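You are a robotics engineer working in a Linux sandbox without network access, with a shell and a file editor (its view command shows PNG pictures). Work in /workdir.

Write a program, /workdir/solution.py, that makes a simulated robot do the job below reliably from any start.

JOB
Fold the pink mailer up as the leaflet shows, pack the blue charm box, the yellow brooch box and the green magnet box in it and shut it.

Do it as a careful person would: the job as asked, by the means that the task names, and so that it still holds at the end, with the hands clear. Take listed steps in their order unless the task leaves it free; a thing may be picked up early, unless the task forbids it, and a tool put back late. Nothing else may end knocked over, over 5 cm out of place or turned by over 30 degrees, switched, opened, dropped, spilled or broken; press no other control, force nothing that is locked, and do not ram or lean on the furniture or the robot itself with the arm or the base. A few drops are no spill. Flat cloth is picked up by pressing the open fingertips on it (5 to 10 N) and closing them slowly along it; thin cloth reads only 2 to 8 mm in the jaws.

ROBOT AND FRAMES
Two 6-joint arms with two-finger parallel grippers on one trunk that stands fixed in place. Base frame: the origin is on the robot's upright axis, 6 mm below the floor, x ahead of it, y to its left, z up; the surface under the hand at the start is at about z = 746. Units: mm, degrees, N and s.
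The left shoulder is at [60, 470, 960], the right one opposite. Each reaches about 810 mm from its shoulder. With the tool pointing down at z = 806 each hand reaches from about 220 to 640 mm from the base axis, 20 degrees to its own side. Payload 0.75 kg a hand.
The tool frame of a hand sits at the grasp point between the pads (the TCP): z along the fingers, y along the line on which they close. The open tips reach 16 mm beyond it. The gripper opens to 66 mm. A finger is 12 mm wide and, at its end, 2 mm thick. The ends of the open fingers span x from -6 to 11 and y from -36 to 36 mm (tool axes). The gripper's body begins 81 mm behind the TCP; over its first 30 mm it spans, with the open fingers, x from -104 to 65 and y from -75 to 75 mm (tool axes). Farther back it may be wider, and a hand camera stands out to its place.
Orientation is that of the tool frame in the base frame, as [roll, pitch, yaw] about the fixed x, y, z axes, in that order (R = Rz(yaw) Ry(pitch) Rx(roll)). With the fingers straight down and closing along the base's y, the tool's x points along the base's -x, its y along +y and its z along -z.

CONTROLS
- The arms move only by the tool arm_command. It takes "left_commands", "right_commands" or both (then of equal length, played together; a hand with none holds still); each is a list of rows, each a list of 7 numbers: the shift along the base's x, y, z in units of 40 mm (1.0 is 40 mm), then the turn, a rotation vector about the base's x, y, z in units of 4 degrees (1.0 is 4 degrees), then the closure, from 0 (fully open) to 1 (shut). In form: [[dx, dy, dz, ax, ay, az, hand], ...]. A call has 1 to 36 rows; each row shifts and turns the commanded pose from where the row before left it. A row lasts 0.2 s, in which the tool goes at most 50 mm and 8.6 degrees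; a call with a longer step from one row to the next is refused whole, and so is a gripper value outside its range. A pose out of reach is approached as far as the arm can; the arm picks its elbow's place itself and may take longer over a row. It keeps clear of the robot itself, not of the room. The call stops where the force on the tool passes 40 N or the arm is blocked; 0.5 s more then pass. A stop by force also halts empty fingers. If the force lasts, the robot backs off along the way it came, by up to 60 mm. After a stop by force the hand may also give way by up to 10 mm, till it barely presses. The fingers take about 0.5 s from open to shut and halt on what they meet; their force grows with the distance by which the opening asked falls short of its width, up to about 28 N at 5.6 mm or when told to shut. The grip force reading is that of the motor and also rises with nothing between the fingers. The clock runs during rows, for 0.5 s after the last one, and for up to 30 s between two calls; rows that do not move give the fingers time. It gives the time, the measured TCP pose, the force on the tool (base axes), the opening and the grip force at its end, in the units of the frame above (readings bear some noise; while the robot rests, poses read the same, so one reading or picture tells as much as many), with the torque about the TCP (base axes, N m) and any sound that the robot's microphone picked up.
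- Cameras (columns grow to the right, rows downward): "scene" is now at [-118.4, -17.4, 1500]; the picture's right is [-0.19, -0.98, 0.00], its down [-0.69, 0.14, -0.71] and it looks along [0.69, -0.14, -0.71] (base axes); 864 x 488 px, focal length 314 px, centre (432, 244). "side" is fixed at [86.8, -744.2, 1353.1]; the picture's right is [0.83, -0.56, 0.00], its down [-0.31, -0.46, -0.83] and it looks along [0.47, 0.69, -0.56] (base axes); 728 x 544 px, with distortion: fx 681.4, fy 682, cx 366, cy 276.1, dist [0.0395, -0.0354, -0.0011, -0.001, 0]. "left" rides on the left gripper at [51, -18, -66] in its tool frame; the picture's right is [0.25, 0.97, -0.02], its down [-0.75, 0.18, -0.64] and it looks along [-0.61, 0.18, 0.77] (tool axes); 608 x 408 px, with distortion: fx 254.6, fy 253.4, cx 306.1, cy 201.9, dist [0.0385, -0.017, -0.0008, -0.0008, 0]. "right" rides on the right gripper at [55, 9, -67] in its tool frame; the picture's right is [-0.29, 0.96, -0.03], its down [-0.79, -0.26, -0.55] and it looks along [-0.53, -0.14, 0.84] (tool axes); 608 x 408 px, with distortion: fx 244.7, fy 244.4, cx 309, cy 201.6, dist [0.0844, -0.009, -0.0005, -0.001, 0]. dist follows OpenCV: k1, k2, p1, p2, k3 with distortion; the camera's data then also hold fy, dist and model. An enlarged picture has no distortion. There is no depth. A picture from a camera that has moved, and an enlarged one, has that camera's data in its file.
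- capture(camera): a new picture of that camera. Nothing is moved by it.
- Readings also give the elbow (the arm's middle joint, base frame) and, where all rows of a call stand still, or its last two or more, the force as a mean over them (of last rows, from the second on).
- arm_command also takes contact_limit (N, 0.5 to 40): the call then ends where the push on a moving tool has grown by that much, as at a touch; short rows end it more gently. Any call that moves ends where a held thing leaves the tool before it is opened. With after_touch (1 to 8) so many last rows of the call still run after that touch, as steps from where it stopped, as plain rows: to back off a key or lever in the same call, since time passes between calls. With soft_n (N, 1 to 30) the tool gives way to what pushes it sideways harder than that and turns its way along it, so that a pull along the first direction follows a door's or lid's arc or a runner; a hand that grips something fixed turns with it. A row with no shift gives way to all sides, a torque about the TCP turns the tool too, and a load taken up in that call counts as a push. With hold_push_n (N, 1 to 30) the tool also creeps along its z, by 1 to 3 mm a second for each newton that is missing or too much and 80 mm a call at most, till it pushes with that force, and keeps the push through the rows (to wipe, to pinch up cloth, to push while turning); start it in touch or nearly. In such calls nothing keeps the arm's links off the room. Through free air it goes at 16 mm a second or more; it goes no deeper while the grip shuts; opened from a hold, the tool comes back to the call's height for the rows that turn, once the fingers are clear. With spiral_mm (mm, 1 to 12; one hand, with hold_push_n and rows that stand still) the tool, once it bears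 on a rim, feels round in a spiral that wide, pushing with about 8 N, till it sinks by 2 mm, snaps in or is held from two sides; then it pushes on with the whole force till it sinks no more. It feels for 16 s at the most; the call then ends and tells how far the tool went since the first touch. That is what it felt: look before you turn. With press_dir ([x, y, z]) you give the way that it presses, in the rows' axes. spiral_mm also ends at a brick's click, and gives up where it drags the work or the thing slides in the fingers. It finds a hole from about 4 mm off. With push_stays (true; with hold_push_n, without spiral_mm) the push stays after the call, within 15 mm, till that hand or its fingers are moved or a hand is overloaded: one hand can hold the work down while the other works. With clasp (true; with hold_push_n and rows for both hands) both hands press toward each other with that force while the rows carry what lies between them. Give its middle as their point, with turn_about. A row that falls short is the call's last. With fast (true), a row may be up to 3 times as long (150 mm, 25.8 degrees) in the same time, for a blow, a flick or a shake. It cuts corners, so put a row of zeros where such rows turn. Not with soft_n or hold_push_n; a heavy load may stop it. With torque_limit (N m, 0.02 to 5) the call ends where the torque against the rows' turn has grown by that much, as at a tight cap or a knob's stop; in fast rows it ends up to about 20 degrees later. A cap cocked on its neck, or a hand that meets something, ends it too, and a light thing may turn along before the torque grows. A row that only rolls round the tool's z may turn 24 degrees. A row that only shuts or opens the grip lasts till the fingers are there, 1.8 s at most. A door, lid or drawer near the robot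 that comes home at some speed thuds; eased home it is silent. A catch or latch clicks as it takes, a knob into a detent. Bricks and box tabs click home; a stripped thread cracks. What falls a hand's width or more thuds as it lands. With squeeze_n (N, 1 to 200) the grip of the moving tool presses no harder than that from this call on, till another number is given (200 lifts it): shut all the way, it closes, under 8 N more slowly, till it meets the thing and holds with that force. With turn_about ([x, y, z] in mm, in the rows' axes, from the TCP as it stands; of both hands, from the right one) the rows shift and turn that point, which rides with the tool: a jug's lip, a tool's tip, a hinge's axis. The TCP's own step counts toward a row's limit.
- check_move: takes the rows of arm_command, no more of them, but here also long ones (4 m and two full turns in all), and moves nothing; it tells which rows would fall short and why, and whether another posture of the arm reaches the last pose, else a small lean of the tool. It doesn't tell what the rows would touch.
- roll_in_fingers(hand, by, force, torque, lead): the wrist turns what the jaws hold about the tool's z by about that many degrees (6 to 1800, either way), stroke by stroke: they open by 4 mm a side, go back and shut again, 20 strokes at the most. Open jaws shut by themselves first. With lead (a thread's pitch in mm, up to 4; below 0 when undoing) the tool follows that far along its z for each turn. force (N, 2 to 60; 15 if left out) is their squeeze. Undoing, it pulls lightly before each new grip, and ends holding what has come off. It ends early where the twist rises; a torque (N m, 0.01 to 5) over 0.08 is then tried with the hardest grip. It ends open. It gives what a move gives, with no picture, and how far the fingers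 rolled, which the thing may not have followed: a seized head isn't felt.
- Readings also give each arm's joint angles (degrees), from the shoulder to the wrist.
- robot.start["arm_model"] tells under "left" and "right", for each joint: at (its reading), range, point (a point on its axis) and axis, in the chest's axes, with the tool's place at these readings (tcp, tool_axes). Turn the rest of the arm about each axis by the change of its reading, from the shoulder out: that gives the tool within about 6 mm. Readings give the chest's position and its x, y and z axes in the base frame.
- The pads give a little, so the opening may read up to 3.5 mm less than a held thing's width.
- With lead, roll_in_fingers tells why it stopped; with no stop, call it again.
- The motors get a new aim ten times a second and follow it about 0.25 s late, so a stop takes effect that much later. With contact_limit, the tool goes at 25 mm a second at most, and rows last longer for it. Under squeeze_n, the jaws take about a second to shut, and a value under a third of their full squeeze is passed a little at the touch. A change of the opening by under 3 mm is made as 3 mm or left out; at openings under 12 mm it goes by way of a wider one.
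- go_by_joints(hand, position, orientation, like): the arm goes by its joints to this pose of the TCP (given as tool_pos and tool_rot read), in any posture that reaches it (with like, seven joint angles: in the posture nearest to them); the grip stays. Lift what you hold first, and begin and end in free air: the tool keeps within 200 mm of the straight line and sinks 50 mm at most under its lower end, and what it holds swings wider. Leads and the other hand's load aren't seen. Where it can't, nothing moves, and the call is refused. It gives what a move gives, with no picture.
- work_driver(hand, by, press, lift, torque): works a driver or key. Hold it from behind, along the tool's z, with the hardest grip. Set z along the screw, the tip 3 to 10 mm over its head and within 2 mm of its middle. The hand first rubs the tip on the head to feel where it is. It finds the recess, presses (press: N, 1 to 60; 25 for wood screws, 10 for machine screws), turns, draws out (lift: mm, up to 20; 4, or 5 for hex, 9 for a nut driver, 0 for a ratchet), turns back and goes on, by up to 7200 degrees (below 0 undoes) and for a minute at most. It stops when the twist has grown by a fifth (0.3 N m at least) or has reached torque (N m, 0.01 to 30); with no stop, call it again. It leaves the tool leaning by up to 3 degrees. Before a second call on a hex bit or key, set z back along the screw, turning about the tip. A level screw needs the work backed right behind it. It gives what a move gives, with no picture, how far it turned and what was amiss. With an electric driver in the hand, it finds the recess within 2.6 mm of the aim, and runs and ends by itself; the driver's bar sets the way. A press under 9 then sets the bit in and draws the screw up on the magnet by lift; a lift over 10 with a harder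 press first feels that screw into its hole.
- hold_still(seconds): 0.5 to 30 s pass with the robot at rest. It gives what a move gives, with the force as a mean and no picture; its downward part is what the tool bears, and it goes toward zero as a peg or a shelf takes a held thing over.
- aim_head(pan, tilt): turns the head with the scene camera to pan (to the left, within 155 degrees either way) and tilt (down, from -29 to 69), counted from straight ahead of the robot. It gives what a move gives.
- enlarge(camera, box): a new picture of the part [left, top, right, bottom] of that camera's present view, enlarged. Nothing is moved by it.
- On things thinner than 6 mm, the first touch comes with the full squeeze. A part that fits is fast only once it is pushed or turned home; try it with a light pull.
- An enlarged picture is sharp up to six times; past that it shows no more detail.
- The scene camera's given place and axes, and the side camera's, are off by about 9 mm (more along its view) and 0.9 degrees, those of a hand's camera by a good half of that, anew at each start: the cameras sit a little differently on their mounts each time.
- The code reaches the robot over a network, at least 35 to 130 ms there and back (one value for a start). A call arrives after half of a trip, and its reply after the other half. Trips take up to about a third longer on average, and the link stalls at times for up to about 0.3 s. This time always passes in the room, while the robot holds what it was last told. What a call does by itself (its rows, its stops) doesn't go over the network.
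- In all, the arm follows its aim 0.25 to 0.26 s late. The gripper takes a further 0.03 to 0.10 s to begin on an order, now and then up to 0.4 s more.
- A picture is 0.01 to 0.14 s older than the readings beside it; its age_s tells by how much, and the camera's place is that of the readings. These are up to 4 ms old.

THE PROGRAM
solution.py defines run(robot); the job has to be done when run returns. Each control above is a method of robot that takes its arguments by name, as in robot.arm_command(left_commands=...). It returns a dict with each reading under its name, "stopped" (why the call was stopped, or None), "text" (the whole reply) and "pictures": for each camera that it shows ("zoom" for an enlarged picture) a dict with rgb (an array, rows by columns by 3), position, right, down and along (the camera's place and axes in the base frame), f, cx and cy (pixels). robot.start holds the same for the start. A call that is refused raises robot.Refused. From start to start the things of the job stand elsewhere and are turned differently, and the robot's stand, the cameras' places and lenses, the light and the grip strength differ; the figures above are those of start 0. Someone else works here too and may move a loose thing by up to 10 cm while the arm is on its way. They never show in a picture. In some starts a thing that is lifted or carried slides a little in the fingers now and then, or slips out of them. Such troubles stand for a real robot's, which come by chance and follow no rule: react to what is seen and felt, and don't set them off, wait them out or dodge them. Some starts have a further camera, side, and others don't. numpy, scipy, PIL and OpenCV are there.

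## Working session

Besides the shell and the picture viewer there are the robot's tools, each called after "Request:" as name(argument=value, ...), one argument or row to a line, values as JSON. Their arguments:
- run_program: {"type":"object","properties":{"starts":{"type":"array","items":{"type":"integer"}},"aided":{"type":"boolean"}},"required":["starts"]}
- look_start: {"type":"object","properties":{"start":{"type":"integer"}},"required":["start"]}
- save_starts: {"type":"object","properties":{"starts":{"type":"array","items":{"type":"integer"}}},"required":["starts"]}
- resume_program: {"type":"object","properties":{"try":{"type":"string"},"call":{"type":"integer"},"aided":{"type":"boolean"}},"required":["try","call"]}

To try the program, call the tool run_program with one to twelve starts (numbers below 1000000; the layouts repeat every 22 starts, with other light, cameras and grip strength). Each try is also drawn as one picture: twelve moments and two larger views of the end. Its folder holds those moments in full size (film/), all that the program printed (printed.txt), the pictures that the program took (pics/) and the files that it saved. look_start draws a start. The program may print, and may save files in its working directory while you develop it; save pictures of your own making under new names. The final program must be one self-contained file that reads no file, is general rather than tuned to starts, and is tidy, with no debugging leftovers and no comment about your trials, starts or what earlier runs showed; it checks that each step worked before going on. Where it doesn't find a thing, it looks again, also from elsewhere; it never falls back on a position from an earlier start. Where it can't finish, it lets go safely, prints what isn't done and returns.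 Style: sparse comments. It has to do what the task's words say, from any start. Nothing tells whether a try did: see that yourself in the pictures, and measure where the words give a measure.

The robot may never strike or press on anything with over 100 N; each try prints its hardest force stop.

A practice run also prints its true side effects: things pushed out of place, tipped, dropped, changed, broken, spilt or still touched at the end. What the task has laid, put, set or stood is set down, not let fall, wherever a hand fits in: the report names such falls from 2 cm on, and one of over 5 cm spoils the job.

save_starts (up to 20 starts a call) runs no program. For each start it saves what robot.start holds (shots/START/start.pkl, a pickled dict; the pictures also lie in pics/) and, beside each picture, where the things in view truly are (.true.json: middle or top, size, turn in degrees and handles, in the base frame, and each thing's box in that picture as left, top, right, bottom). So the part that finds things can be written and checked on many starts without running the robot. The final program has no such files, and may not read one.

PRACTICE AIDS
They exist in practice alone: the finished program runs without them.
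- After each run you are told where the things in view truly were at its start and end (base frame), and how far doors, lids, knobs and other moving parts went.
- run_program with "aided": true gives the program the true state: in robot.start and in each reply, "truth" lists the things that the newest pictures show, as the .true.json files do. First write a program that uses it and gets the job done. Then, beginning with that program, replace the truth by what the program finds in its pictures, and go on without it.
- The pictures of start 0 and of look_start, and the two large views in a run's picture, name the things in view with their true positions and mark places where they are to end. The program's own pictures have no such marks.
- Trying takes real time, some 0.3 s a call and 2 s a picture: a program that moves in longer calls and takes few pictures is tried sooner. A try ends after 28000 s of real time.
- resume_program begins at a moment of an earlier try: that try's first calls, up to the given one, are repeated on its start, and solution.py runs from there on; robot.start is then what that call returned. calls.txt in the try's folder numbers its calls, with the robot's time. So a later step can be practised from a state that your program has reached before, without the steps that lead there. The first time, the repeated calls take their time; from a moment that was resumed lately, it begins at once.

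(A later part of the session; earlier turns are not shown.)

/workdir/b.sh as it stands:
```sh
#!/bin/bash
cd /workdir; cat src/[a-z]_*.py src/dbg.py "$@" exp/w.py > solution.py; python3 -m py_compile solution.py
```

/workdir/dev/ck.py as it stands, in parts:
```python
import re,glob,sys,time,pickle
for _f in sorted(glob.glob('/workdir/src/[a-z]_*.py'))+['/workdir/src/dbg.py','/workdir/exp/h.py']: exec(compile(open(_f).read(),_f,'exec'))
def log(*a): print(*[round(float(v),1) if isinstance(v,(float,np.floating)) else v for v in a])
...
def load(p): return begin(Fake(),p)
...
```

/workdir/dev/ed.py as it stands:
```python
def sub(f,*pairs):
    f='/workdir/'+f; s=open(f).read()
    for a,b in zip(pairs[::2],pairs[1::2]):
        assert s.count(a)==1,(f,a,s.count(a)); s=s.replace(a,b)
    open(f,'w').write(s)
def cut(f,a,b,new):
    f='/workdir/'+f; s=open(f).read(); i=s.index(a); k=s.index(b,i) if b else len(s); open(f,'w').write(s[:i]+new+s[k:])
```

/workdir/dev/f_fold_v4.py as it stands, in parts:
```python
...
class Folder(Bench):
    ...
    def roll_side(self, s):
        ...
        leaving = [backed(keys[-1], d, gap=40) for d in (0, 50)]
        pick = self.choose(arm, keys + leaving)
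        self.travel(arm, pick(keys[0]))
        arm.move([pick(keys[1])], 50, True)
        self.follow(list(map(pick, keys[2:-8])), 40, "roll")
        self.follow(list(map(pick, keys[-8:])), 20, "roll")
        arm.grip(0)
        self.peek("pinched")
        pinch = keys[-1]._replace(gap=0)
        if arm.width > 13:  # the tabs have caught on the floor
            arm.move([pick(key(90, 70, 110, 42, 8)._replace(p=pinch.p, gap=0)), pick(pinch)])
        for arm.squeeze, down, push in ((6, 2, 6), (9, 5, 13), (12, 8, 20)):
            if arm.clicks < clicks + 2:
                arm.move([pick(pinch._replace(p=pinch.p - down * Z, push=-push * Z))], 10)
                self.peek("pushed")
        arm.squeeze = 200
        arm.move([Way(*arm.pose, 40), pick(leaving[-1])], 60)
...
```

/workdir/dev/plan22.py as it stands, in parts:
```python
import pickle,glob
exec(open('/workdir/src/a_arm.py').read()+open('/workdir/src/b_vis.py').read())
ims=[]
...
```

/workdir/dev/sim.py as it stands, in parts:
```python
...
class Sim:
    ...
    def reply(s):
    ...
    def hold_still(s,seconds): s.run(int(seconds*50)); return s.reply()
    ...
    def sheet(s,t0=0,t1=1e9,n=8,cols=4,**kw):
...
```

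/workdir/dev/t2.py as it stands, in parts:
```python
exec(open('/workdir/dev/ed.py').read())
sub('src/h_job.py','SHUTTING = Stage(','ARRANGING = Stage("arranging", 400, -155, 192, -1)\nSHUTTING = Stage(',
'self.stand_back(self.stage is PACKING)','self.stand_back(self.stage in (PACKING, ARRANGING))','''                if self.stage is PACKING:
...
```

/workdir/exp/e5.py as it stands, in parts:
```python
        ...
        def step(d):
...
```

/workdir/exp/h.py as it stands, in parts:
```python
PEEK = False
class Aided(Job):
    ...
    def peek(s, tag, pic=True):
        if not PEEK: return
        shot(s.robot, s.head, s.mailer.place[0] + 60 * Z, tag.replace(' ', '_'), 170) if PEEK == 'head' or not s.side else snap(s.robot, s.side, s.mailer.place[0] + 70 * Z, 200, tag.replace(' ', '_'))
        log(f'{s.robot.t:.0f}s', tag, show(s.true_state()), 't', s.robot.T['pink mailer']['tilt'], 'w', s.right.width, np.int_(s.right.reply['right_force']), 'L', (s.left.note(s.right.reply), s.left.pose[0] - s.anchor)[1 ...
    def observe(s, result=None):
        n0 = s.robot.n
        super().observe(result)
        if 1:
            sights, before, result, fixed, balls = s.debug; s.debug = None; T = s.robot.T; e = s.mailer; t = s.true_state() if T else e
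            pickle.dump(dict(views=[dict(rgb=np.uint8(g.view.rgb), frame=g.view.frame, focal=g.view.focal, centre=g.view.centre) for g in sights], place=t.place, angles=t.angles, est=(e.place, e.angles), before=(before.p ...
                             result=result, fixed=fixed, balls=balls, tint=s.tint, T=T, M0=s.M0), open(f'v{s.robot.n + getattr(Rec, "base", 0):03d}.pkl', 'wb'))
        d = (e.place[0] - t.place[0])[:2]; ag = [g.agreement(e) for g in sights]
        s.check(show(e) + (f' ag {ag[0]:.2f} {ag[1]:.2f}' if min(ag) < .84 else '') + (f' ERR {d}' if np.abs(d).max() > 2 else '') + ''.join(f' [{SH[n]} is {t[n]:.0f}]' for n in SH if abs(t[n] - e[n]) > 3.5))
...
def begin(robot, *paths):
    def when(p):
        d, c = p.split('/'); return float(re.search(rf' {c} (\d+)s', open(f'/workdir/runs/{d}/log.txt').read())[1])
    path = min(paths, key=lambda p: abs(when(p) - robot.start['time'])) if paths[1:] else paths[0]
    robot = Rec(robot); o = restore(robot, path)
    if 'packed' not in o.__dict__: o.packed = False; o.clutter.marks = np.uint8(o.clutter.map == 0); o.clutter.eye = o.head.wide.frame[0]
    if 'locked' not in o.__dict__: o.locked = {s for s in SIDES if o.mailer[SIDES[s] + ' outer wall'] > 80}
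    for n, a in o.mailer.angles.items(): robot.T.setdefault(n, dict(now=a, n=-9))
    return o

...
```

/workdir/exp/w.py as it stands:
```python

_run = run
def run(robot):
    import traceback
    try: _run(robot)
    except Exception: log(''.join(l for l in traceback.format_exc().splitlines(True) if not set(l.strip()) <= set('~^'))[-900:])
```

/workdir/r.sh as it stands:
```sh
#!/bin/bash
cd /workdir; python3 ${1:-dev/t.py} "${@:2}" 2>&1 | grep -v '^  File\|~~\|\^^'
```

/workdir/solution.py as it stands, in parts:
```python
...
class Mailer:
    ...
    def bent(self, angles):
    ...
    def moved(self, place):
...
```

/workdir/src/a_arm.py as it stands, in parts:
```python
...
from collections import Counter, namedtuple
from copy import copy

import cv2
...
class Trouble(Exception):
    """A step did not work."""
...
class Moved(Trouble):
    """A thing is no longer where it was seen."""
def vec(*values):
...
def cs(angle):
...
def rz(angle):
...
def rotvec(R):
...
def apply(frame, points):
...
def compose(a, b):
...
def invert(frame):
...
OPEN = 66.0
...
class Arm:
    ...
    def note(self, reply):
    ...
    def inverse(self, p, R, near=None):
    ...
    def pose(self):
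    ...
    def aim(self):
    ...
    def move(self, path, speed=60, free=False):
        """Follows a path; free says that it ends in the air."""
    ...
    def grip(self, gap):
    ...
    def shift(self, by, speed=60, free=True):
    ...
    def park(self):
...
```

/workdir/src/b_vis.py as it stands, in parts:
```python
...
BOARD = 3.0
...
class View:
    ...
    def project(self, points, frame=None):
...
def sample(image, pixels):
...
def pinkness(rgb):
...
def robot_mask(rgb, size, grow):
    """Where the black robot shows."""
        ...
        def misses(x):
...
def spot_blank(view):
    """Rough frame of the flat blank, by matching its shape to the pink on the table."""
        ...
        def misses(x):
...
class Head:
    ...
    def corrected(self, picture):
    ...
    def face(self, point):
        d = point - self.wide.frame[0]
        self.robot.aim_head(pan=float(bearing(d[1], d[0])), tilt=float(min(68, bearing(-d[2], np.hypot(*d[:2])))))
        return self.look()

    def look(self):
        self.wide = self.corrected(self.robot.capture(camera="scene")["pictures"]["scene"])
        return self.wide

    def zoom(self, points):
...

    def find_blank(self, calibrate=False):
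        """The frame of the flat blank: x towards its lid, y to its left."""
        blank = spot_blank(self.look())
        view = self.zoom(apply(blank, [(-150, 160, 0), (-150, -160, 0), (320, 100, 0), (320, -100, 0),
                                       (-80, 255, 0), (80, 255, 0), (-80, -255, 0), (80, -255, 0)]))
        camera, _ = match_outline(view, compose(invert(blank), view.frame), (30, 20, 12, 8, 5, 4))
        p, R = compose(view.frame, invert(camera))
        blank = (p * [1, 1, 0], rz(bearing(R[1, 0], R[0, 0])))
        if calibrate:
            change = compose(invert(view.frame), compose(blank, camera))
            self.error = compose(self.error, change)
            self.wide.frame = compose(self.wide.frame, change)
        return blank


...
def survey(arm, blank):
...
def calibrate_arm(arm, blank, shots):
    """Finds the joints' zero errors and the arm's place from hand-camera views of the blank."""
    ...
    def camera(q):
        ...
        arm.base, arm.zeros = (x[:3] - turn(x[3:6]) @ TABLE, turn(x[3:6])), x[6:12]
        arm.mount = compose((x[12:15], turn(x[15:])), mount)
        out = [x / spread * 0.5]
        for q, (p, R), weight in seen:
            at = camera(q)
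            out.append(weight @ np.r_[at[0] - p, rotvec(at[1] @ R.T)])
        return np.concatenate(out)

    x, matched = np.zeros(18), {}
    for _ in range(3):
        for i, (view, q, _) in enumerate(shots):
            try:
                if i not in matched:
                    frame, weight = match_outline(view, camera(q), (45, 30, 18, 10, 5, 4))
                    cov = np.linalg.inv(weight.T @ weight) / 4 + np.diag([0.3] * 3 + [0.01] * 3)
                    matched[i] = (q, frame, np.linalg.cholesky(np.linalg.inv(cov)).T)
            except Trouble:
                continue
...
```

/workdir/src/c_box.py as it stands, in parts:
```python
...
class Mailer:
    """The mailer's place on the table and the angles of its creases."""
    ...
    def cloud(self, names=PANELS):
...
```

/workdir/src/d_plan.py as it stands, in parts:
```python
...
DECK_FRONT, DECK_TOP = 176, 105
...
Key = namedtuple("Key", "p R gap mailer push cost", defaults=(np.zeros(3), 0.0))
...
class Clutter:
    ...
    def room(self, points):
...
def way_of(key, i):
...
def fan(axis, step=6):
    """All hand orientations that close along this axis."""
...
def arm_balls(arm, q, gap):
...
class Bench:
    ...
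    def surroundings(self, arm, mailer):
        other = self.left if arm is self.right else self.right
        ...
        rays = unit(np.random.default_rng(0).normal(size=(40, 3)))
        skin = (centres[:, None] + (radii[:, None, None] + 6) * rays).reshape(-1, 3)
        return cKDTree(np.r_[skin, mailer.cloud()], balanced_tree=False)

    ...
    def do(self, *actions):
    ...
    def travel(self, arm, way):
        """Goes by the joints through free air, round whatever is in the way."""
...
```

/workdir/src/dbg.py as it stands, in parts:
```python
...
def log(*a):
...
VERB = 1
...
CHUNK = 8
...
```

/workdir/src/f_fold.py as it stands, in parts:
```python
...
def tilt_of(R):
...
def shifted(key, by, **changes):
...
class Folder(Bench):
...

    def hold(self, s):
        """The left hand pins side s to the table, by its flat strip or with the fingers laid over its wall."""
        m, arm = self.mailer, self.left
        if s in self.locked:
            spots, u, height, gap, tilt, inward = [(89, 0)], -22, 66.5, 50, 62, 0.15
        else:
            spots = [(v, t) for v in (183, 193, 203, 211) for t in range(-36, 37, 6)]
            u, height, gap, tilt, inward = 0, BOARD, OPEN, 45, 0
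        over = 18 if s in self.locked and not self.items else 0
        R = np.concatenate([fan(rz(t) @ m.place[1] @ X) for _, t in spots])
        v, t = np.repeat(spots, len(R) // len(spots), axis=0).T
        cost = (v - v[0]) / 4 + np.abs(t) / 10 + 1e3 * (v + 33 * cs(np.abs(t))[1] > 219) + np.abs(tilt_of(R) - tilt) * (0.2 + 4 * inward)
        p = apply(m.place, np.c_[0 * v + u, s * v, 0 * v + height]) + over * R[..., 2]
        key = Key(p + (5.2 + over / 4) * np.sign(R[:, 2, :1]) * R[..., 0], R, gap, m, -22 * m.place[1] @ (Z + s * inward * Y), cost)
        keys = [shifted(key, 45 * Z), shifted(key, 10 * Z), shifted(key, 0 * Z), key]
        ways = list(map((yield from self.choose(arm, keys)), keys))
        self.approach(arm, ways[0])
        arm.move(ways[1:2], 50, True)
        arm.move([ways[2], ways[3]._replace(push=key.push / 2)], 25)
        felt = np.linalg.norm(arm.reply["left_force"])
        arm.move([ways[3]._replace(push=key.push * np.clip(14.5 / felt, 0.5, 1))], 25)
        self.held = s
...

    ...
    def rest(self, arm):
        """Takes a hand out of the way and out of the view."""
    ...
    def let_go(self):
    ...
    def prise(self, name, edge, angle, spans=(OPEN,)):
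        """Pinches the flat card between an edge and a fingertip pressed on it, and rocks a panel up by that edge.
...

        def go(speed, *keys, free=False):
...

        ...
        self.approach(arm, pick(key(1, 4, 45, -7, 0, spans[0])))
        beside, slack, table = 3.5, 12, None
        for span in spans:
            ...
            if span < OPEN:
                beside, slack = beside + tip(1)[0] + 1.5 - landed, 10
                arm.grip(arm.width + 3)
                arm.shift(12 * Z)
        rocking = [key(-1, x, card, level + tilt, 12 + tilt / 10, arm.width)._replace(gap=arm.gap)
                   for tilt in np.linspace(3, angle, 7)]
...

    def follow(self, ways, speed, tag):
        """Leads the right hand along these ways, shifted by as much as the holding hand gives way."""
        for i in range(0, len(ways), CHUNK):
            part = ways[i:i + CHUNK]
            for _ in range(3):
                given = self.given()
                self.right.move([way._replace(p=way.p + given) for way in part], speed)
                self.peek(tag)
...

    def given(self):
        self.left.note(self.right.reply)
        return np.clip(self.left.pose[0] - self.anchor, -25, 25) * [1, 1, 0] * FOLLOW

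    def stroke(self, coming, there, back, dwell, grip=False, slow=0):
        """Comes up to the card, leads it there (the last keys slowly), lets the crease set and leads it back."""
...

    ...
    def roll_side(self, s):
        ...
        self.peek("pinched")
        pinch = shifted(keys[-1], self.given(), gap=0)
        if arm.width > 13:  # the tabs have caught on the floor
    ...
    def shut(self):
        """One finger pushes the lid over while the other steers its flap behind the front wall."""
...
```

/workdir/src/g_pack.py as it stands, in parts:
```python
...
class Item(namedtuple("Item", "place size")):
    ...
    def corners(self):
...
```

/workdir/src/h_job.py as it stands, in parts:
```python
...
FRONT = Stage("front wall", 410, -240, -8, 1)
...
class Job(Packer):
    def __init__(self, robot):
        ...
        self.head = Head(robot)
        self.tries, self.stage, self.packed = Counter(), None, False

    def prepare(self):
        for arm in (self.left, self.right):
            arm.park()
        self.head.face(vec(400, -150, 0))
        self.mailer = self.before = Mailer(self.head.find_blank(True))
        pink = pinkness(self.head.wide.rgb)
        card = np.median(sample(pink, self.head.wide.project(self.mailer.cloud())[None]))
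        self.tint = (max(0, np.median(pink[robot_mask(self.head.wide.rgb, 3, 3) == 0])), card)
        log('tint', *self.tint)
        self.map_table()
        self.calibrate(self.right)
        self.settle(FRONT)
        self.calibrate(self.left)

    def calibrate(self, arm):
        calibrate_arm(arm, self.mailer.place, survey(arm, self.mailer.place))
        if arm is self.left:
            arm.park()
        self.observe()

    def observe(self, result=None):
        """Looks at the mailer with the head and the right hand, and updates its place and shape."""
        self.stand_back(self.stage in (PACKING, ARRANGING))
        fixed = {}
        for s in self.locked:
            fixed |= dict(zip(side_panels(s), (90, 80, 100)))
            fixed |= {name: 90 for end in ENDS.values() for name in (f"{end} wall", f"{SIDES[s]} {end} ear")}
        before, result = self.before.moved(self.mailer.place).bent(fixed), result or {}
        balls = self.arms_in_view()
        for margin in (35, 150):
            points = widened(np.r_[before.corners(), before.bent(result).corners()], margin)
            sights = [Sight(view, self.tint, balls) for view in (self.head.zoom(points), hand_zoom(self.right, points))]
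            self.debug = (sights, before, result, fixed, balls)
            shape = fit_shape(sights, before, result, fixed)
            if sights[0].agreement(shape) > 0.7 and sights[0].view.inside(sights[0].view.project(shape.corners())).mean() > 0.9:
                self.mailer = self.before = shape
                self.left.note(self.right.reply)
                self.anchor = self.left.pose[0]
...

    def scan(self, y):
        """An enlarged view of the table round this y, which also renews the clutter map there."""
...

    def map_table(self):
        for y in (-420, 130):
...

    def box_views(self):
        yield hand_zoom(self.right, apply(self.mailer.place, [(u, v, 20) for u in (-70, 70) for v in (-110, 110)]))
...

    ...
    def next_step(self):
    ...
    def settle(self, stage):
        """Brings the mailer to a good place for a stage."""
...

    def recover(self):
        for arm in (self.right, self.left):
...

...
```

```bash
cd /workdir && python3 - <<'E'
import sys; sys.path.insert(0,'dev')
from ed import *
cut('src/f_fold.py','        """Leads the right hand along these ways, shifted','    def stroke(','''        for i in range(0, len(ways), CHUNK):
            self.right.move(ways[i:i + CHUNK], speed)
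            self.peek(tag)

''')
sub('src/f_fold.py','pinch = shifted(keys[-1], self.given(), gap=0)','pinch = keys[-1]._replace(gap=0)')
sub('exp/h.py',", 'L', (s.left.note(s.right.reply), s.left.pose[0] - s.anchor)[1], np.int_(s.right.reply['left_force']))",", 'L', np.int_(s.right.reply['left_force']))")
sub('src/h_job.py','''                self.left.note(self.right.reply)
                self.anchor = self.left.pose[0]
''','')
cut('src/f_fold.py','    def hold(self, s):','        keys = [shifted(key, 45 * Z)','''    def hold(self, s):
        """The left hand pins side s to the table: by its flat strip, else by its wall.

        The fingers lie across that wall until the lid needs the room.
        """
        m, arm = self.mailer, self.left
        if s in self.locked:
            u, height, gap, inward = -22, 66.5, 50, 0.15
            spots, over, tilt, force = ([(91, 0)], 0, 36, 17) if self.items else ([(89, 0)], 18, 62, 20)
        else:
            u, height, gap, inward, over, tilt, force = 0, BOARD, OPEN, 0, 0, 45, 22
            spots = [(v, t) for v in (183, 193, 203, 211) for t in range(-36, 37, 6)]
        R = np.concatenate([fan(rz(t) @ m.place[1] @ X) for _, t in spots])
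        v, t = np.repeat(spots, len(R) // len(spots), axis=0).T
        cost = (v - v[0]) / 4 + np.abs(t) / 10 + 1e3 * (v + 33 * cs(np.abs(t))[1] > 219)
        p = apply(m.place, np.c_[0 * v + u, s * v, 0 * v + height])
        key = Key(p + over * R[..., 2] + (5.2 + over / 4) * np.sign(R[:, 2, :1]) * R[..., 0], R, gap, m,
                  -force * m.place[1] @ (Z + s * inward * Y), cost + np.abs(tilt_of(R) - tilt) * (0.2 + 4 * inward))
''')
sub('src/f_fold.py','np.clip(14.5 / felt, 0.5, 1)','np.clip(14.5 / felt, 0.5, 1)')
cut('src/h_job.py','    def prepare(self):','    def observe(','''    def prepare(self):
        """Finds the flat blank, and uses it to calibrate the head and both arms."""
        for y in (-150, -300, 0):
            try:
                for arm in (self.left, self.right):
                    arm.park()
                self.find_mailer(vec(400, y, 0))
                self.calibrate(self.right)
                self.settle(FRONT)
                return self.calibrate(self.left)
            except Trouble as trouble:
                self.recover(trouble)
        raise Trouble("could not get ready to fold")

    def find_mailer(self, point):
        self.head.face(point)
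        self.mailer = self.before = Mailer(self.head.find_blank())
        pink = pinkness(self.head.wide.rgb)
        card = np.median(sample(pink, self.head.wide.project(self.mailer.cloud())[None]))
        self.tint = (max(0, np.median(pink[robot_mask(self.head.wide.rgb, 3, 3) == 0])), card)
        for y in (-420, 130):
            self.scan(y)

    def calibrate(self, arm):
        blank = self.mailer
        calibrate_arm(arm, blank.place, survey(arm, blank.place))
        if arm is self.left:
            arm.park()
        self.observe()
        if np.abs(self.mailer.corners() - blank.corners()).max() > 10:
            raise Moved("the mailer has moved")

''')
cut('src/h_job.py','    def map_table(self):','    def box_views','')
cut('src/h_job.py','    def recover(self):',None,'''    def recover(self, trouble):
        """Puts back a box that is still in a hand, and takes both hands off the work."""
        print(f"Setback: {trouble}")
        log('TROUBLE', trouble)
        self.stage = None
        for arm in (self.right, self.left)[:1 if self.held else 2]:
            with suppress(Trouble):
                if (way := arm.loaded) and arm.width > way.gap + 8:
                    self.travel(arm, way._replace(p=way.p + 40 * Z))
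                    arm.move([way], 30)
            arm.squeeze, arm.loaded = 200, None
            with suppress(Trouble):
                if arm.aim[0][2] < 220:
                    arm.grip(min(OPEN, arm.width + 14))
                    arm.shift(-40 * arm.aim[1][:, 2])
        with suppress(Trouble):
            self.let_go()

    def advance(self, step):
        """Does the next thing that a step needs: placing the mailer, holding it, or the step itself."""
        if self.stage is not step.stage:
            self.settle(step.stage)
        elif self.held != step.stage.side:
            self.do(self.hold(step.stage.side))
            self.observe()
        elif self.held and self.robot.hold_still(seconds=0.5)["left_force"][2] < 9:
            raise Moved("the left hand has lost its hold")
        else:
            self.result = step.result
            if step.actions:
                self.do(*step.actions)
            self.observe()
            self.tries[step.name] += 1

    def work(self):
        seen = True
        while step := self.next_step():
            if self.tries[step.name] > 3 or self.setbacks[step.name] > 4:
                raise Trouble(f"could not {step.name}")
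            log('>', step.name)
            try:
                if seen:
                    self.advance(step)
                else:
                    self.observe()
                seen = True
            except Trouble as trouble:
                self.setbacks[step.name] += 1
                self.recover(trouble)
                seen = False

    def withdraw(self):
        if self.mailer:
            self.let_go()
            for arm in (self.right, self.left):
                self.rest(arm)


def run(robot):
    job = Job(robot)
    try:
        job.prepare()
        job.work()
        print("The mailer is folded, packed and shut.")
    except Trouble as trouble:
        job.recover(trouble)
        undone = ["folded", "packed", "shut"][bool(job.items) + job.packed:]
        print(f"Not done: {trouble}. The mailer is not {' or '.join(undone)}.")
    with suppress(Trouble):
        job.withdraw()
''')
sub('src/h_job.py','''        self.tries, self.stage, self.packed = Counter(), None, False
''','''        self.tries, self.setbacks = Counter(), Counter()
        self.stage = self.before = self.tint = None
        self.result, self.packed = {}, False
''')
sub('src/a_arm.py','from copy import copy\n','from contextlib import suppress\nfrom copy import copy\n')
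sub('src/b_vis.py','''    def find_blank(self, calibrate=False):
        """The frame of the flat blank: x towards its lid, y to its left."""
        blank = spot_blank(self.look())
''','''    def find_blank(self):
        """The frame of the flat blank: x towards its lid, y to its left. Its known size calibrates the camera."""
        blank = spot_blank(self.wide)
''','''        if calibrate:
            change = compose(invert(view.frame), compose(blank, camera))
            self.error = compose(self.error, change)
            self.wide.frame = compose(self.wide.frame, change)
''','''        change = compose(invert(view.frame), compose(blank, camera))
        self.error = compose(self.error, change)
        self.wide.frame = compose(self.wide.frame, change)
''','''        return self.look()

    def look(self):
        self.wide = self.corrected(self.robot.capture(camera="scene")["pictures"]["scene"])
        return self.wide
''','''        self.wide = self.corrected(self.robot.capture(camera="scene")["pictures"]["scene"])
''','''    x, matched = np.zeros(18), {}
''','''    x, matched, seen = np.zeros(18), {}, []
    misses(x)
''')
E
for s in 23 26; do head -32 runs/071_start$s/log.txt | cut -c1-200 | grep -v '^cal\|^M0\|^tint\|drag'; done
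```

```text
  c30 56s/75 (314,-199) y-8 Lfe=3 Lbe=-2 Rfe=3
  place front wall 56.67 [ 350. -150.    0.] -26.0
  c38 79s/118 (341,-150) y-20 Lfe=3 Lbe=-2 Rfe=3 Rbe=-2
  place front wall 56.67 [ 350. -150.    0.] -26.0
  c46 101s/150 (347,-149) y-25 Lfe=3 Lbe=-2 Rfe=3 Rbe=-2 ERR [ 2.1 -1.5]
  place front wall 24.77 [ 346.5 -148.8    0. ] -24.83
  c67 148s/206 (346,-149) y-25 Lfe=3 Lbe=-2 Rfe=3 Rbe=-2
> prise the front wall
   hold 19.12 0.34 -0.11 [-3  2 26] [ 1.1  0.7 -0.7]
  c73 161s/225 (346,-149) y-25 Lfe=3 Lbe=-2 Rfe=3 Rbe=-2
> prise the front wall
      gripped 2.01 3.65 [1.3 3.1] -48.3 [-48.1   4.7] 8.1 [1.8, 5.9, 19.4]
      gripped 2.01 2.88 [0.9 3. ] -64.28 [-62.8   4.6] 16.4 [-0.9, 2.4, 20.1]
      rocked 53.7 0.0 [-11  -8  24] 0.0
  c97 225s/356 (346,-149) y-25 Lfe=3 Lbe=-2 Rfe=3 Rbe=-2
> prise the front wall
      gripped 2.21 4.28 [0.9 2.9] -47.74 [-47.4   4.5] 7.8 [-2.0, -5.2, 21.3]
      gripped 1.98 1.55 [0.9 2.9] -65.53 [-64.5   4.8] 14.2 [-0.9, 1.1, 19.1]
   ! 116 ['stopped in row 27 (left hand): the force on the tool passed its limit at 40 N (the readings are from after the stop); the comman
   stop [-1.7, 1.9, 1.8] [-1.2, -2.8, 4.7]
TROUBLE the right arm was stopped in row 27 (left hand): the force on the tool passed its limit at 40 N (the readings are from after the stop); the commanded pose is now the measured one
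  c122 290s/494 (363,-163) y-19 lid=6 tuck=-8 Lfe=3 Lbe=-2 Lw=-2 Rfe=3 Rbe=-2 [lid is 1]
> prise the front wall
  place front wall 19.51 [ 362.7 -163.5    0. ] -18.58
> prise the front wall
   ! 126 ["right hand out of reach, approached as far as the arm can: row 1 (row 1: the arm would meet the robot's body; short by 3.0 mm an
  c29 50s/72 (338,-174) y-18 Lfe=3 Rfe=3 Rbe=-2
  place front wall 219.64 [ 350. -240.    0.] 16.0
  c37 79s/129 (349,-232) y11 Lfe=3 Rfe=3 Rbe=-2
  place front wall 219.64 [ 350. -240.    0.] 16.0
  c45 103s/172 (350,-240) y13 Lfe=3 Rfe=3 Rbe=-2
  place front wall 71.37 [ 350.5 -240.4    0. ] 13.25
  c67 153s/238 (350,-240) y13 Lfe=3 Lbe=-2 Rfe=3 Rbe=-2 Ri=2
> prise the front wall
   hold 15.54 0.13 -0.05 [ 0 -4 26] [-0.4  0.8 -0.2]
  c73 167s/257 (350,-239) y14 Lfe=3 Lbe=-2 Rfe=3 Rbe=-2 Ri=2
> prise the front wall
      gripped -0.06 8.66 [1.7 0.8] -41.39 [-40.5   3. ] 9.6 [4.6, 1.6, 17.8]
   ! 82 ['stopped in row 2 (right hand): the force on the tool passed its limit at 51 N (the readings are from after the stop); the comman
   stop [-4.4, 5.7, 6.7] [-1.9, -0.2, 3.4]
TROUBLE the right arm was stopped in row 2 (right hand): the force on the tool passed its limit at 51 N (the readings are from after the stop); the commanded pose is now the measured one
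  c88 198s/323 (350,-238) y13 F=-2 Lfe=2 Lbe=-2 Rfe=3 Rbe=-2 Ri=2
> prise the front wall
  place front wall 71.37 [ 350.5 -238.     0. ] 13.25
> prise the front wall
      gripped 0.05 10.13 [1.7 0.8] -42.54 [-40.8   2.9] 8.6 [4.3, -2.2, 14.3]
   ! 97 ['stopped in row 2 (right hand): the force on the tool passed its limit at 48 N (the readings are from after the stop); the comman
   stop [-0.9, 3.3, 4.9] [-3.9, -0.7, 2.7]
TROUBLE the right arm was stopped in row 2 (right hand): the force on the tool passed its limit at 48 N (the readings are from after the stop); the commanded pose is now the measured one
  c103 235s/406 (350,-238) y13 F=-2 Lfe=2 Lbe=-3 Rfe=3 Rbe=-2 Ri=2
> prise the front wall
  place front wall 71.37 [ 350.5 -238.4    0. ] 13.25
```

```bash
cd /workdir && python3 - <<'E'
import json,glob
for s in (1,4,15,17,18,0):
    for f in glob.glob(f'shots/{s}/pics/*scene*.true.json')[:1]:
        d=json.load(open(f)); d=d if isinstance(d,list) else d.get('things',d)
        print(s,[(t['name'],[int(v) for v in t.get('centre',t.get('top',[]))],t.get('size'),t.get('yaw')) for t in d if 'leaf' in t['name'] or 'tray' in t['name']], [t['name'] for t in d if 'mailer' not in t['name'] and 'box' not in t['name']] if s==4 else '')
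E
cat > dev/t.py <<'E'
from ck import *
ims=[]
for s in (26,23):
    f=sorted(glob.glob(f'/workdir/runs/071_start{s}/v073.pkl'))[0]; d=pickle.load(open(f,'rb')); ims+= [d['views'][0]['rgb']]
    ims+=[np.array(Image.open(glob.glob(f'/workdir/shots/{s}/pics/*scene.png')[0]).convert('RGB'))]
sheet(ims,'/workdir/pics/s.png',2,700,['26','26 start','23','23 start'])
E
./r.sh
```

```text
1 [('white order tray', [328, 162, 744], [113.0, 245.0, 13.0], 147.0)] 
4 [('white order tray', [344, 126, 742], [113.0, 241.0, 11.0], -96.0)] ['white order tray']
15 [] 
17 [('white order tray', [324, 245, 750], [111.0, 234.0, 13.0], -172.0)] 
18 [('white order tray', [409, 61, 737], [118.0, 250.0, 12.0], -96.0)] 
0 [('white order tray', [423, 79, 752], [116.0, 266.0, 13.0], -85.0)] 
```

View /workdir/pics/s.png

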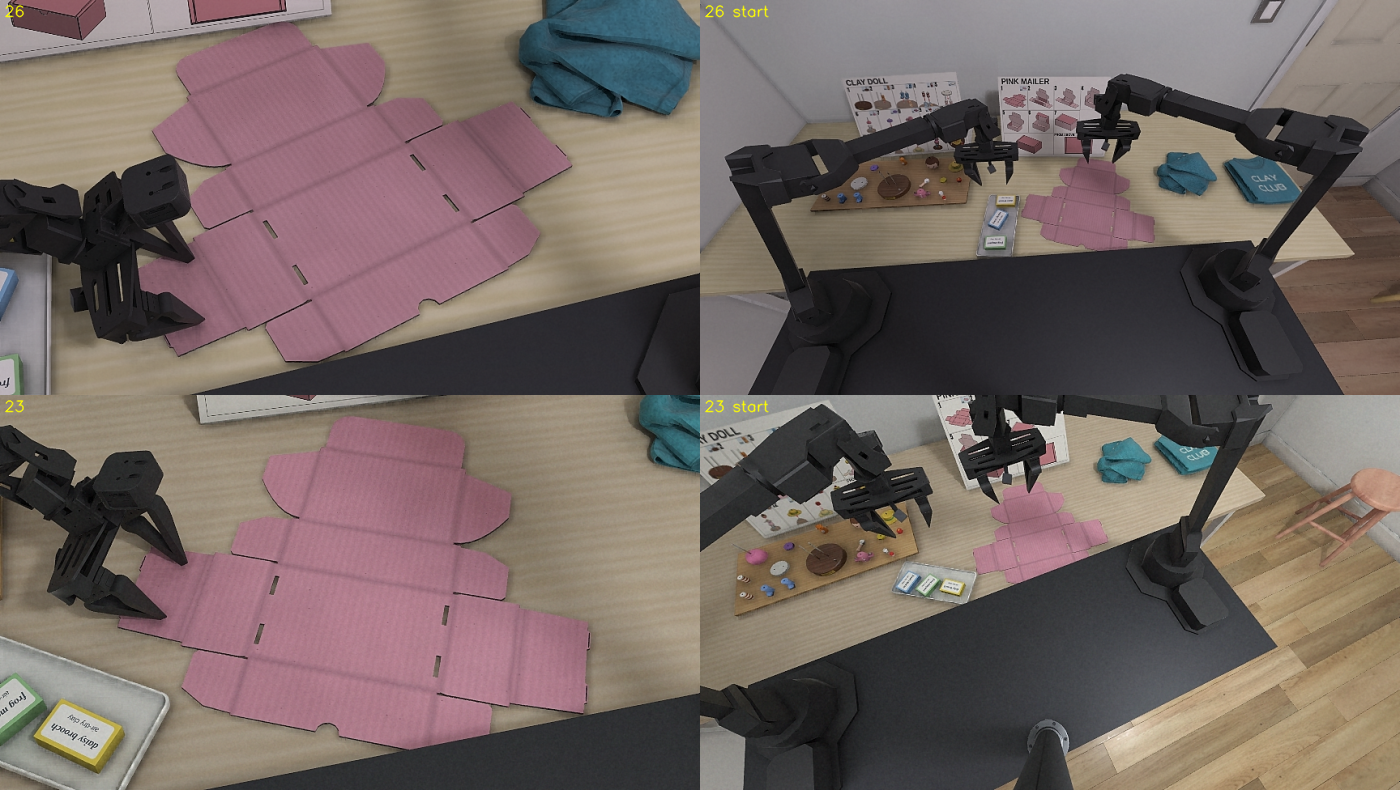

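```bash
cd /workdir && cat > dev/t.py <<'E'
from ck import *
NAMES=['fing'] * 48 + ['rail'] * 7 + ['motor', 'mount', 'mount', 'cam', 'wrist', 'wrist'] + ['fore'] * 3
class Stop(Exception): pass
def log_plan(b, arm, keys, picks, costs):
    oc,orr,_=arm_balls(b.left,b.left.goal,b.left.gap)
    for k,i,c in zip(keys,picks,costs):
        w=way_of(k,i); q=arm.inverse(w.p,w.R); C,r,_=arm_balls(arm,q,k.gap)
        deck=np.maximum(C[:,0]-DECK_FRONT-arm.base[0][0],C[:,2]-DECK_TOP)-r
        D=np.linalg.norm(C[:,None]-oc,axis=2)-r[:,None]-orr; a,o=np.unravel_index(D.argmin(),D.shape)
        print('   ',w.p.round(),round(c),'deck',NAMES[deck.argmin()],C[deck.argmin()].round(),round(deck.min()),'left',NAMES[a],NAMES[o],round(D.min()),q.round())
    raise Stop
for c in ('071_start26/c73','071_start23/c73','071_start23/c122'):
    j=load(c); print(c,j.right.base[0],rotvec(j.right.base[1]),j.right.shoulder,j.left.shoulder,'L',j.left.aim[0],j.left.goal)
    try: j.do(*j.next_step().actions)
    except Stop: pass
E
./r.sh; grep -h "robot's body" runs/0[67]*/log.txt | cut -c1-150 | head; sed -n '20,34p' runs/071_start23/log.txt | cut -c1-150;  grep -n "DECK" -r src dev/*.py | head
```

```text
071_start26/c73 [  -8.14    6.89 -735.89] [ 0.06 -0.14 -1.68] [  35.73 -465.59  223.76] [ 64.86 477.72 222.88] L [309.24 -64.79   6.48] [ 57.21  48.39  86.2   66.78  23.92 -95.95]
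   plan r 7@-166 7@-166 40@13 40@13 27@14 13@14 0@-180
Traceback (most recent call last):
AttributeError: 'Fake' object has no attribute 'arm_command'
   ! 83 ["right hand out of reach, approached as far as the arm can: row 22 (row 22: the arm would meet the robot's body; short by 6.0 mm 
   ! 84 ["right hand out of reach, approached as far as the arm can: row 1 (row 1: the arm would meet the robot's body; short by 10.0 mm a
   ! 85 ["right hand out of reach, approached as far as the arm can: row 1 (row 1: the arm would meet the robot's body; short by 10.0 mm a
   ! 86 ["right hand out of reach, approached as far as the arm can: row 1 (row 1: the arm would meet the robot's body; short by 9.0 mm an
   ! 132 ["right hand out of reach, approached as far as the arm can: row 1 (row 1: the arm would meet the robot's body; short by 5.0 mm an
   ! 162 ["right hand out of reach, approached as far as the arm can: row 16 (row 16: the arm would meet the robot's body; short by 4.0 mm 
   ! 126 ["right hand out of reach, approached as far as the arm can: row 1 (row 1: the arm would meet the robot's body; short by 3.0 mm an
   ! 131 ["right hand out of reach, approached as far as the arm can: row 5 (row 5: the arm would meet the robot's body; short by 3.0 mm an
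   ! 132 ["right hand out of reach, approached as far as the arm can: row 3 (row 3: the arm would meet the robot's body; short by 4.0 mm an
   ! 136 ["right hand out of reach, approached as far as the arm can: row 2 (row 2: the arm would meet the robot's body; short by 13.0 mm a
      rocked 53.7 0.0 [-11  -8  24] 0.0
  c97 225s/356 (346,-149) y-25 Lfe=3 Lbe=-2 Rfe=3 Rbe=-2
> prise the front wall
      gripped 2.21 4.28 [0.9 2.9] -47.74 [-47.4   4.5] 7.8 [-2.0, -5.2, 21.3]
      gripped 1.98 1.55 [0.9 2.9] -65.53 [-64.5   4.8] 14.2 [-0.9, 1.1, 19.1]
   ! 116 ['stopped in row 27 (left hand): the force on the tool passed its limit at 40 N (the readings are from after the stop); the comman
   stop [-1.7, 1.9, 1.8] [-1.2, -2.8, 4.7]
TROUBLE the right arm was stopped in row 27 (left hand): the force on the tool passed its limit at 40 N (the readings are from after the stop); the co
  c122 290s/494 (363,-163) y-19 lid=6 tuck=-8 Lfe=3 Lbe=-2 Lw=-2 Rfe=3 Rbe=-2 [lid is 1]
> prise the front wall
  place front wall 19.51 [ 362.7 -163.5    0. ] -18.58
> prise the front wall
   ! 126 ["right hand out of reach, approached as far as the arm can: row 1 (row 1: the arm would meet the robot's body; short by 3.0 mm an
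   ! 131 ["right hand out of reach, approached as far as the arm can: row 5 (row 5: the arm would meet the robot's body; short by 3.0 mm an
   ! 132 ["right hand out of reach, approached as far as the arm can: row 3 (row 3: the arm would meet the robot's body; short by 4.0 mm an
src/d_plan.py:3:DECK_FRONT, DECK_TOP = 176, 105
src/d_plan.py:119:                       np.maximum(x - DECK_FRONT - arm.base[0][0], z - DECK_TOP),
dev/d_plan_v4.py:3:DECK_FRONT, DECK_TOP = 176, 105
dev/d_plan_v4.py:82:                       np.maximum(x - DECK_FRONT - arm.base[0][0], z - DECK_TOP),
dev/t.py:8:        deck=np.maximum(C[:,0]-DECK_FRONT-arm.base[0][0],C[:,2]-DECK_TOP)-r
```

```bash
cd /workdir && sed -i 's/^for c in (.071_start26/import ck; ck.log_plan=log_plan\n&/' dev/t.py && ./r.sh; grep -l "robot's body" runs/0[5-7]*/log.txt
```

```text
071_start26/c73 [  -8.14    6.89 -735.89] [ 0.06 -0.14 -1.68] [  35.73 -465.59  223.76] [ 64.86 477.72 222.88] L [309.24 -64.79   6.48] [ 57.21  48.39  86.2   66.78  23.92 -95.95]
    [ 289. -356.   49.] 0 deck rail [ 218. -370.  143.] 32 left mount mount 174 [ 27.   6. 141.  -5.  28. -76.]
    [ 289. -356.    4.] 10 deck rail [ 218. -370.   98.] 32 left mount mount 176 [ 27.  16. 142.  -8.  17. -74.]
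    [ 312. -351.   46.] 0 deck fing [ 289. -351.   74.] 119 left mount mount 148 [ 22.  37.  98.   2.  86. -86.]
    [ 297. -355.   25.] 7 deck fing [ 273. -354.   53.] 103 left mount mount 150 [ 22.  38. 102.   2.  81. -86.]
    [ 293. -356.   18.] 10 deck fing [ 271. -344.   93.] 93 left mount mount 150 [ 23.  30. 114.   2.  64. -85.]
    [ 290. -356.   11.] 13 deck rail [ 255. -361.  124.] 70 left mount mount 157 [ 24.  23. 126.   1.  46. -84.]
    [ 289. -356.    3.] 14 deck rail [ 230. -367.  105.] 44 left mount mount 169 [ 26.  18. 137.  -2.  27. -80.]
071_start23/c73 [ -15.8     4.97 -740.45] [-0.15  0.17 -0.81] [  40.47 -463.28  220.63] [ 53.26 469.8  220.75] L [421.73  14.54   6.48] [  35.73   57.65   64.78   53.06   59.54 -106.76]
    [309. -21.  49.] 38 deck rail [228. -26. 136.] 50 left mount mount 76 [ 61.  31. 101.  -9.  23.   4.]
    [309. -21.   4.] 47 deck rail [228. -26.  91.] 50 left mount mount 71 [ 61.  37. 101. -13.  17.   8.]
    [325. -40.  44.] 38 deck fing [307. -66. 115.] 136 left mount mount 30 [ 39.  42.  91.  60.  56. -55.]
    [316. -25.  25.] 38 deck fing [298. -51.  96.] 127 left mount mount 18 [ 41.  45.  89.  62.  54. -56.]
    [312. -23.  18.] 52 deck fing [280. -50.  98.] 107 left mount mount 12 [ 46.  41.  95.  55.  41. -53.]
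    [310. -22.  11.] 38 deck rail [261. -41. 117.] 83 left mount mount 27 [ 52.  38.  98.  41.  28. -43.]
    [309. -22.   3.] 44 deck rail [239. -31.  98.] 60 left mount mount 54 [ 58.  37. 101.  12.  18. -16.]
071_start23/c122 [ -15.8     4.97 -740.45] [-0.15  0.17 -0.81] [  40.47 -463.28  220.63] [ 53.26 469.8  220.75] L [421.73  14.54   6.48] [  35.73   57.65   64.78   53.06   59.54 -106.76]
    [ 248. -230.   49.] 2 deck fing [ 190. -212.  116.] 17 left mount mount 167 [ 54.  15. 126. -10.  43.  -7.]
    [ 248. -230.    4.] 17 deck rail [ 185. -194.   97.] 6 left mount mount 172 [ 54.  23. 127. -12.  35.  -4.]
    [ 272. -236.   46.] 2 deck fing [ 249. -232.   75.] 87 left mount mount 142 [ 29.  35. 103.  27.  77. -57.]
    [ 256. -233.   25.] 2 deck fing [ 233. -230.   53.] 71 left mount mount 148 [ 31.  36. 106.  28.  72. -58.]
    [ 252. -232.   18.] 2 deck fing [ 223. -226.   41.] 61 left mount mount 148 [ 36.  30. 113.  23.  59. -50.]
    [ 249. -231.   11.] 2 deck rail [ 221. -206.  123.] 42 left mount mount 154 [ 43.  25. 120.  14.  47. -38.]
    [ 248. -231.    3.] 2 deck rail [ 196. -198.  104.] 18 left mount mount 165 [ 50.  23. 125.  -1.  37. -18.]
runs/051_start0/log.txt
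runs/063_start35/log.txt
runs/069_start25/log.txt
runs/071_start23/log.txt
```

```bash
cd /workdir && sed -n '73,84p' runs/071_start26/calls.txt | tr '\n' ';'; echo; sed -n '33,42p' runs/071_start26/log.txt | cut -c1-170; grep -h -B3 "robot's body" runs/069_start25/log.txt | head -8 | cut -c1-170; echo; for f in runs/069_start*/log.txt runs/070_start*/log.txt; do echo $(echo $f | cut -c6-16) $(grep -m1 -A1 '   hold' $f | tail -1 | cut -d' ' -f5,6) $(grep -m2 gripped $f | awk '{print $2,$3}') $(grep -c 'passed its limit' $f); done
```

```text
73 166.8 s enlarge;74 171.9 s arm_command;75 173.9 s arm_command;76 175.7 s arm_command;77 177.8 s arm_command;78 179.2 s arm_command;79 181.1 s arm_command;80 183.1 s arm_command;81 188.8 s arm_command;82 189.6 s arm_command;83 192.2 s arm_command;84 193.3 s arm_command;
> prise the front wall
      gripped -0.03 10.56 [2.  0.9] -42.33 [-40.4   2.8] 9.5 [3.5, -3.4, 14.4]
      gripped -0.08 4.7 [2.  0.6] -62.15 [-61.    2.8] 14.8 [2.9, -1.7, 19.8]
      rocked 58.3 9.6 [-17  -6  29] 39.6
  c133 310s/561 (350,-238) y13 F=15 Lbe=-3 Rbe=-2 Ri=2
> raise the front wall
   travel short 12.63
  c144 346s/636 (350,-238) y13 F=73 Lfe=-2 Lbe=-2 Rfe=-2 Ri=2
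> crease the front wall
  c156 383s/707 (350,-238) y13 Lfe=-15 Lbe=-2 Rfe=-15 Ri=2
      rocked 61.4 7.8 [-13  -6  29]
  c129 285s/338 (403,-237) y-14 F=16 Lfe=2 Lbe=-2 Rfe=3 Rbe=-2
> raise the front wall
   ! 132 ["right hand out of reach, approached as far as the arm can: row 1 (row 1: the arm would meet the robot's body; short by 5.0 mm an
--
> raise the front wall
  c161 370s/455 (412,-240) y-11 F=70 Lbe=-2 Rbe=-2
> crease the front wall

069_start22 (410,-225) y5 -0.13 8.34 -0.28 2.65 0
069_start23 (349,-148) y-25 2.32 3.31 2.15 2.26 0
069_start25 (403,-238) y-14 -0.01 5.04 -0.05 3.96 2
069_start26 (338,-181) y-19 2.6 4.81 2.61 1.75 0
069_start29 (394,-251) y-16 -0.09 6.29 -0.24 4.91 0
069_start35 (357,-370) y21 0.43 8.22 0.34 6.74 0
070_start22 -0.37 8.66 -0.36 4.03 0
```

```bash
cd /workdir && python3 - <<'E'
import sys; sys.path.insert(0,'dev')
from ed import *
cut('src/h_job.py','    def work(self):','    def withdraw','''    def regain(self, trouble):
        for _ in range(3):
            self.recover(trouble)
            try:
                return self.observe()
            except Trouble as again:
                trouble = again
        raise trouble

    def work(self):
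        while step := self.next_step():
            if self.tries[step.name] > 3 or self.setbacks[step.name] > 4:
                raise Trouble(f"could not {step.name}")
            log('>', step.name)
            try:
                self.advance(step)
            except Trouble as trouble:
                self.setbacks[step.name] += 1
                self.regain(trouble)

''')
sub('src/h_job.py','def observe(self, result=None):','def observe(self):',
'before, result = self.before.moved(self.mailer.place).bent(fixed), result or {}','before, result = self.before.moved(self.mailer.place).bent(fixed), self.result',
'                self.mailer = self.before = shape\n','                self.mailer, self.before, self.result = shape, shape, {}\n',
'    except Trouble as trouble:\n        job.recover','    except (Trouble, robot.Refused) as trouble:\n        job.recover')
sub('exp/h.py','def observe(s, result=None):','def observe(s):','super().observe(result)','super().observe()',
"    if 'locked' not in","    if 'result' not in o.__dict__: o.result = {}; o.setbacks = Counter()\n    if 'locked' not in")
sub('src/f_fold.py','arm.grip(arm.width + 3)','arm.grip(arm.width + REL.pop(0)); log("      released", arm.width, arm.reply["right_force"], arm.reply["right_finger_force"])')
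sub('src/d_plan.py','DECK_FRONT, DECK_TOP = 176, 105','DECK_FRONT, DECK_TOP = 182, 112','(radii[:, None, None] + 6)','(radii[:, None, None] * 1.3 + 6)')
sub('src/dbg.py','> 3000','> 14000')
E
cat > exp/e1.py <<'E'
def run(robot):
    global CHUNK, VERB, PEEK, REL; VERB = 1; CHUNK = 99; REL = [1, 1, 1, 1, 3, 3]
    j = begin(robot, '071_start26/c73')
    j.do(j.prise("front wall", (-116.5, -100), 40, (48,) * 6 + (OPEN,)))
E
sed -i 's/        beside, slack, table = 3.5, 12, None/        beside, slack, table = 3.5, 12, None/' src/f_fold.py
./b.sh exp/h.py exp/e1.py; sed -i 's/beside, slack = beside + tip(1)\[0\] + 1.5 - landed, 10/table = None/' solution.py; grep -h -B2 'passed its limit' runs/069_start25/log.txt | cut -c1-140
```

```text
  c141 315s/377 (408,-237) y-13 F=16 Lfe=2 Lbe=-2 Rfe=2 Rbe=-2
> raise the front wall
   ! 144 ['stopped in row 7 (right hand): the force on the tool passed its limit at 44 N (the readings are from after the stop); the comman
   stop [-1.7, 2.3, 5.5] [2.1, 1.7, 5.8]
TROUBLE the right arm was stopped in row 7 (right hand): the force on the tool passed its limit at 44 N (the readings are from after the sto
```

Request:
resume_program(
  try="071_start26",
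  call=73,
  aided=true,
)

```text
start 26: the program ran to its end; ended at 211 s after 19 calls; force stops 1, the hardest at 53 N; side effects: mailer right front ear is still touched; mailer left inner is still touched; picture: runs/078_start26/film.png
truly, at the start (base frame, mm): pink mailer middle [352.0, -175.0, 738.0], turned -107.0 degrees; blue charm box middle [356.0, 130.0, 749.0], turned -27.0 degrees; pink mailer inside top [356.0, -176.0, 739.0], turned -107.0 degrees; yellow brooch box middle [432.0, 106.0, 749.0], turned 86.0 degrees; green magnet box middle [269.0, 134.0, 749.0], turned 88.0 degrees; white order tray middle [344.0, 126.0, 742.0], turned -96.0 degrees; pink mailer left inner wall middle [410.0, 11.0, 738.0], turned to 0.0 degrees (shut 90.0, open 0.0); pink mailer back wall middle [436.0, -201.0, 738.0], turned to -0.0 degrees (shut 90.0, open 0.0); pink mailer left wall top middle [400.0, -22.0, 738.0], turned to 0.0 degrees (shut 90.0, open 0.0); pink mailer left front ear middle [304.0, -39.0, 738.0], turned to -0.0 degrees (shut 90.0, open 0.0); pink mailer front wall middle [268.0, -148.0, 738.0], turned to 0.0 degrees (shut 90.0, open 0.0); pink mailer left outer wall middle [389.0, -55.0, 738.0], turned to -0.0 degrees (shut 90.0, open 0.0); pink mailer right outer wall middle [314.0, -294.0, 738.0], turned to -0.0 degrees (shut 90.0, open 0.0); pink mailer right back ear middle [400.0, -310.0, 738.0], turned to 0.0 degrees (shut 90.0, open 0.0); pink mailer left back ear middle [469.0, -91.0, 738.0], turned to 0.0 degrees (shut 90.0, open 0.0); pink mailer right front ear middle [235.0, -258.0, 738.0], turned to -0.0 degrees (shut 90.0, open 0.0)
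truly, at the end (base frame, mm): pink mailer middle [365.0, -240.0, 738.0], turned -76.0 degrees; blue charm box middle [356.0, 130.0, 749.0], turned -27.0 degrees; pink mailer inside top [368.0, -239.0, 739.0], turned -76.0 degrees; yellow brooch box middle [432.0, 106.0, 749.0], turned 86.0 degrees; green magnet box middle [269.0, 134.0, 749.0], turned 88.0 degrees; pink mailer left inner wall middle [317.0, -51.0, 738.0], turned to 0.3 degrees (shut 90.0, open 0.0); pink mailer right front ear middle [308.0, -372.0, 738.0], turned to -0.0 degrees (shut 90.0, open 0.0); pink mailer left wall top middle [326.0, -85.0, 738.0], turned to -0.3 degrees (shut 90.0, open 0.0); pink mailer left outer wall middle [334.0, -118.0, 738.0], turned to -0.0 degrees (shut 90.0, open 0.0); pink mailer front wall middle [280.0, -261.0, 738.0], turned to -0.0 degrees (shut 90.0, open 0.0); pink mailer right outer wall middle [395.0, -361.0, 738.0], turned to 0.0 degrees (shut 90.0, open 0.0); pink mailer left back ear middle [421.0, -107.0, 738.0], turned to 0.0 degrees (shut 90.0, open 0.0); pink mailer left front ear middle [253.0, -149.0, 738.0], turned to 0.0 degrees (shut 90.0, open 0.0); pink mailer right wall top middle [403.0, -395.0, 738.0], turned to 0.3 degrees (shut 90.0, open 0.0); pink mailer right inner wall middle [412.0, -428.0, 738.0], turned to 0.0 degrees (shut 90.0, open 0.0); white order tray middle [344.0, 126.0, 742.0], turned -96.0 degrees
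truly, parts that move: pink mailer left inner wall turns from 90 (shut) to 0 (open) degrees: 0 at the start, 0 to 0.4 on the way, 0.3 at the end; pink mailer back wall turns from 90 (shut) to 0 (open) degrees: -0 at the start, -0 to -0 on the way, -0 at the end; pink mailer left wall top turns from 90 (shut) to 0 (open) degrees: 0 at the start, -0.4 to 0 on the way, -0.3 at the end; pink mailer left front ear turns from 90 (shut) to 0 (open) degrees: -0 at the start, -0 to -0 on the way, 0 at the end; pink mailer front wall turns from 90 (shut) to 0 (open) degrees: 0 at the start, 0 to 0 on the way, -0 at the end; pink mailer left outer wall turns from 90 (shut) to 0 (open) degrees: -0 at the start, -0 to -0 on the way, -0 at the end; pink mailer right outer wall turns from 90 (shut) to 0 (open) degrees: -0 at the start, -0 to -0 on the way, 0 at the end; pink mailer right back ear turns from 90 (shut) to 0 (open) degrees: 0 at the start, 0 to 0.1 on the way, 0.1 at the end
```

```bash
cd /workdir && cut -c1-150 runs/078*/log.txt | grep -v '^  File\|^    [a-z]'
```

```text
   plan r 7@-166 7@-166 40@13 40@13 27@14 13@14 0@-180
      gripped 0.26 8.96 [2.  0.9] -40.85 [-39.6   2.9] 8.9 [2.6, -0.8, 15.6]
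      released 43.1 [2.7, -0.4, 17.4] 3.7
      gripped -0.17 7.18 [2.1 0.7] -39.87 [-39.4   2.9] 8.1 [3.2, -3.7, 15.7]
   ! 18 ['stopped in row 2 (right hand): the force on the tool passed its limit at 53 N (the readings are from after the stop); the comman
   stop [-0.5, 0.3, 4.7] [3.8, -0.1, 2.0]
Traceback (most recent call last):
<run_path>.Trouble: the right arm was stopped in row 2 (right hand): the force on the tool passed its limit at 53 N (the readings are from after the s
```

```bash
cd /workdir && python3 - <<'E'
import sys; sys.path.insert(0,'dev')
from ed import *
cut('src/f_fold.py','                arm.grip(arm.width + REL','        rocking =','''                arm.squeeze = 1  # opening the jaws under this push would jolt the arm
                arm.shift(12 * Z)
                arm.squeeze = 200
''')
E
./b.sh exp/h.py exp/e1.py; sed -i 's/beside, slack = beside + tip(1)\[0\] + 1.5 - landed, 10/table = None/; s/^                arm.shift(12 \* Z)/&; log("   lifted", arm.width)/' solution.py
```

```text
(no output)
```

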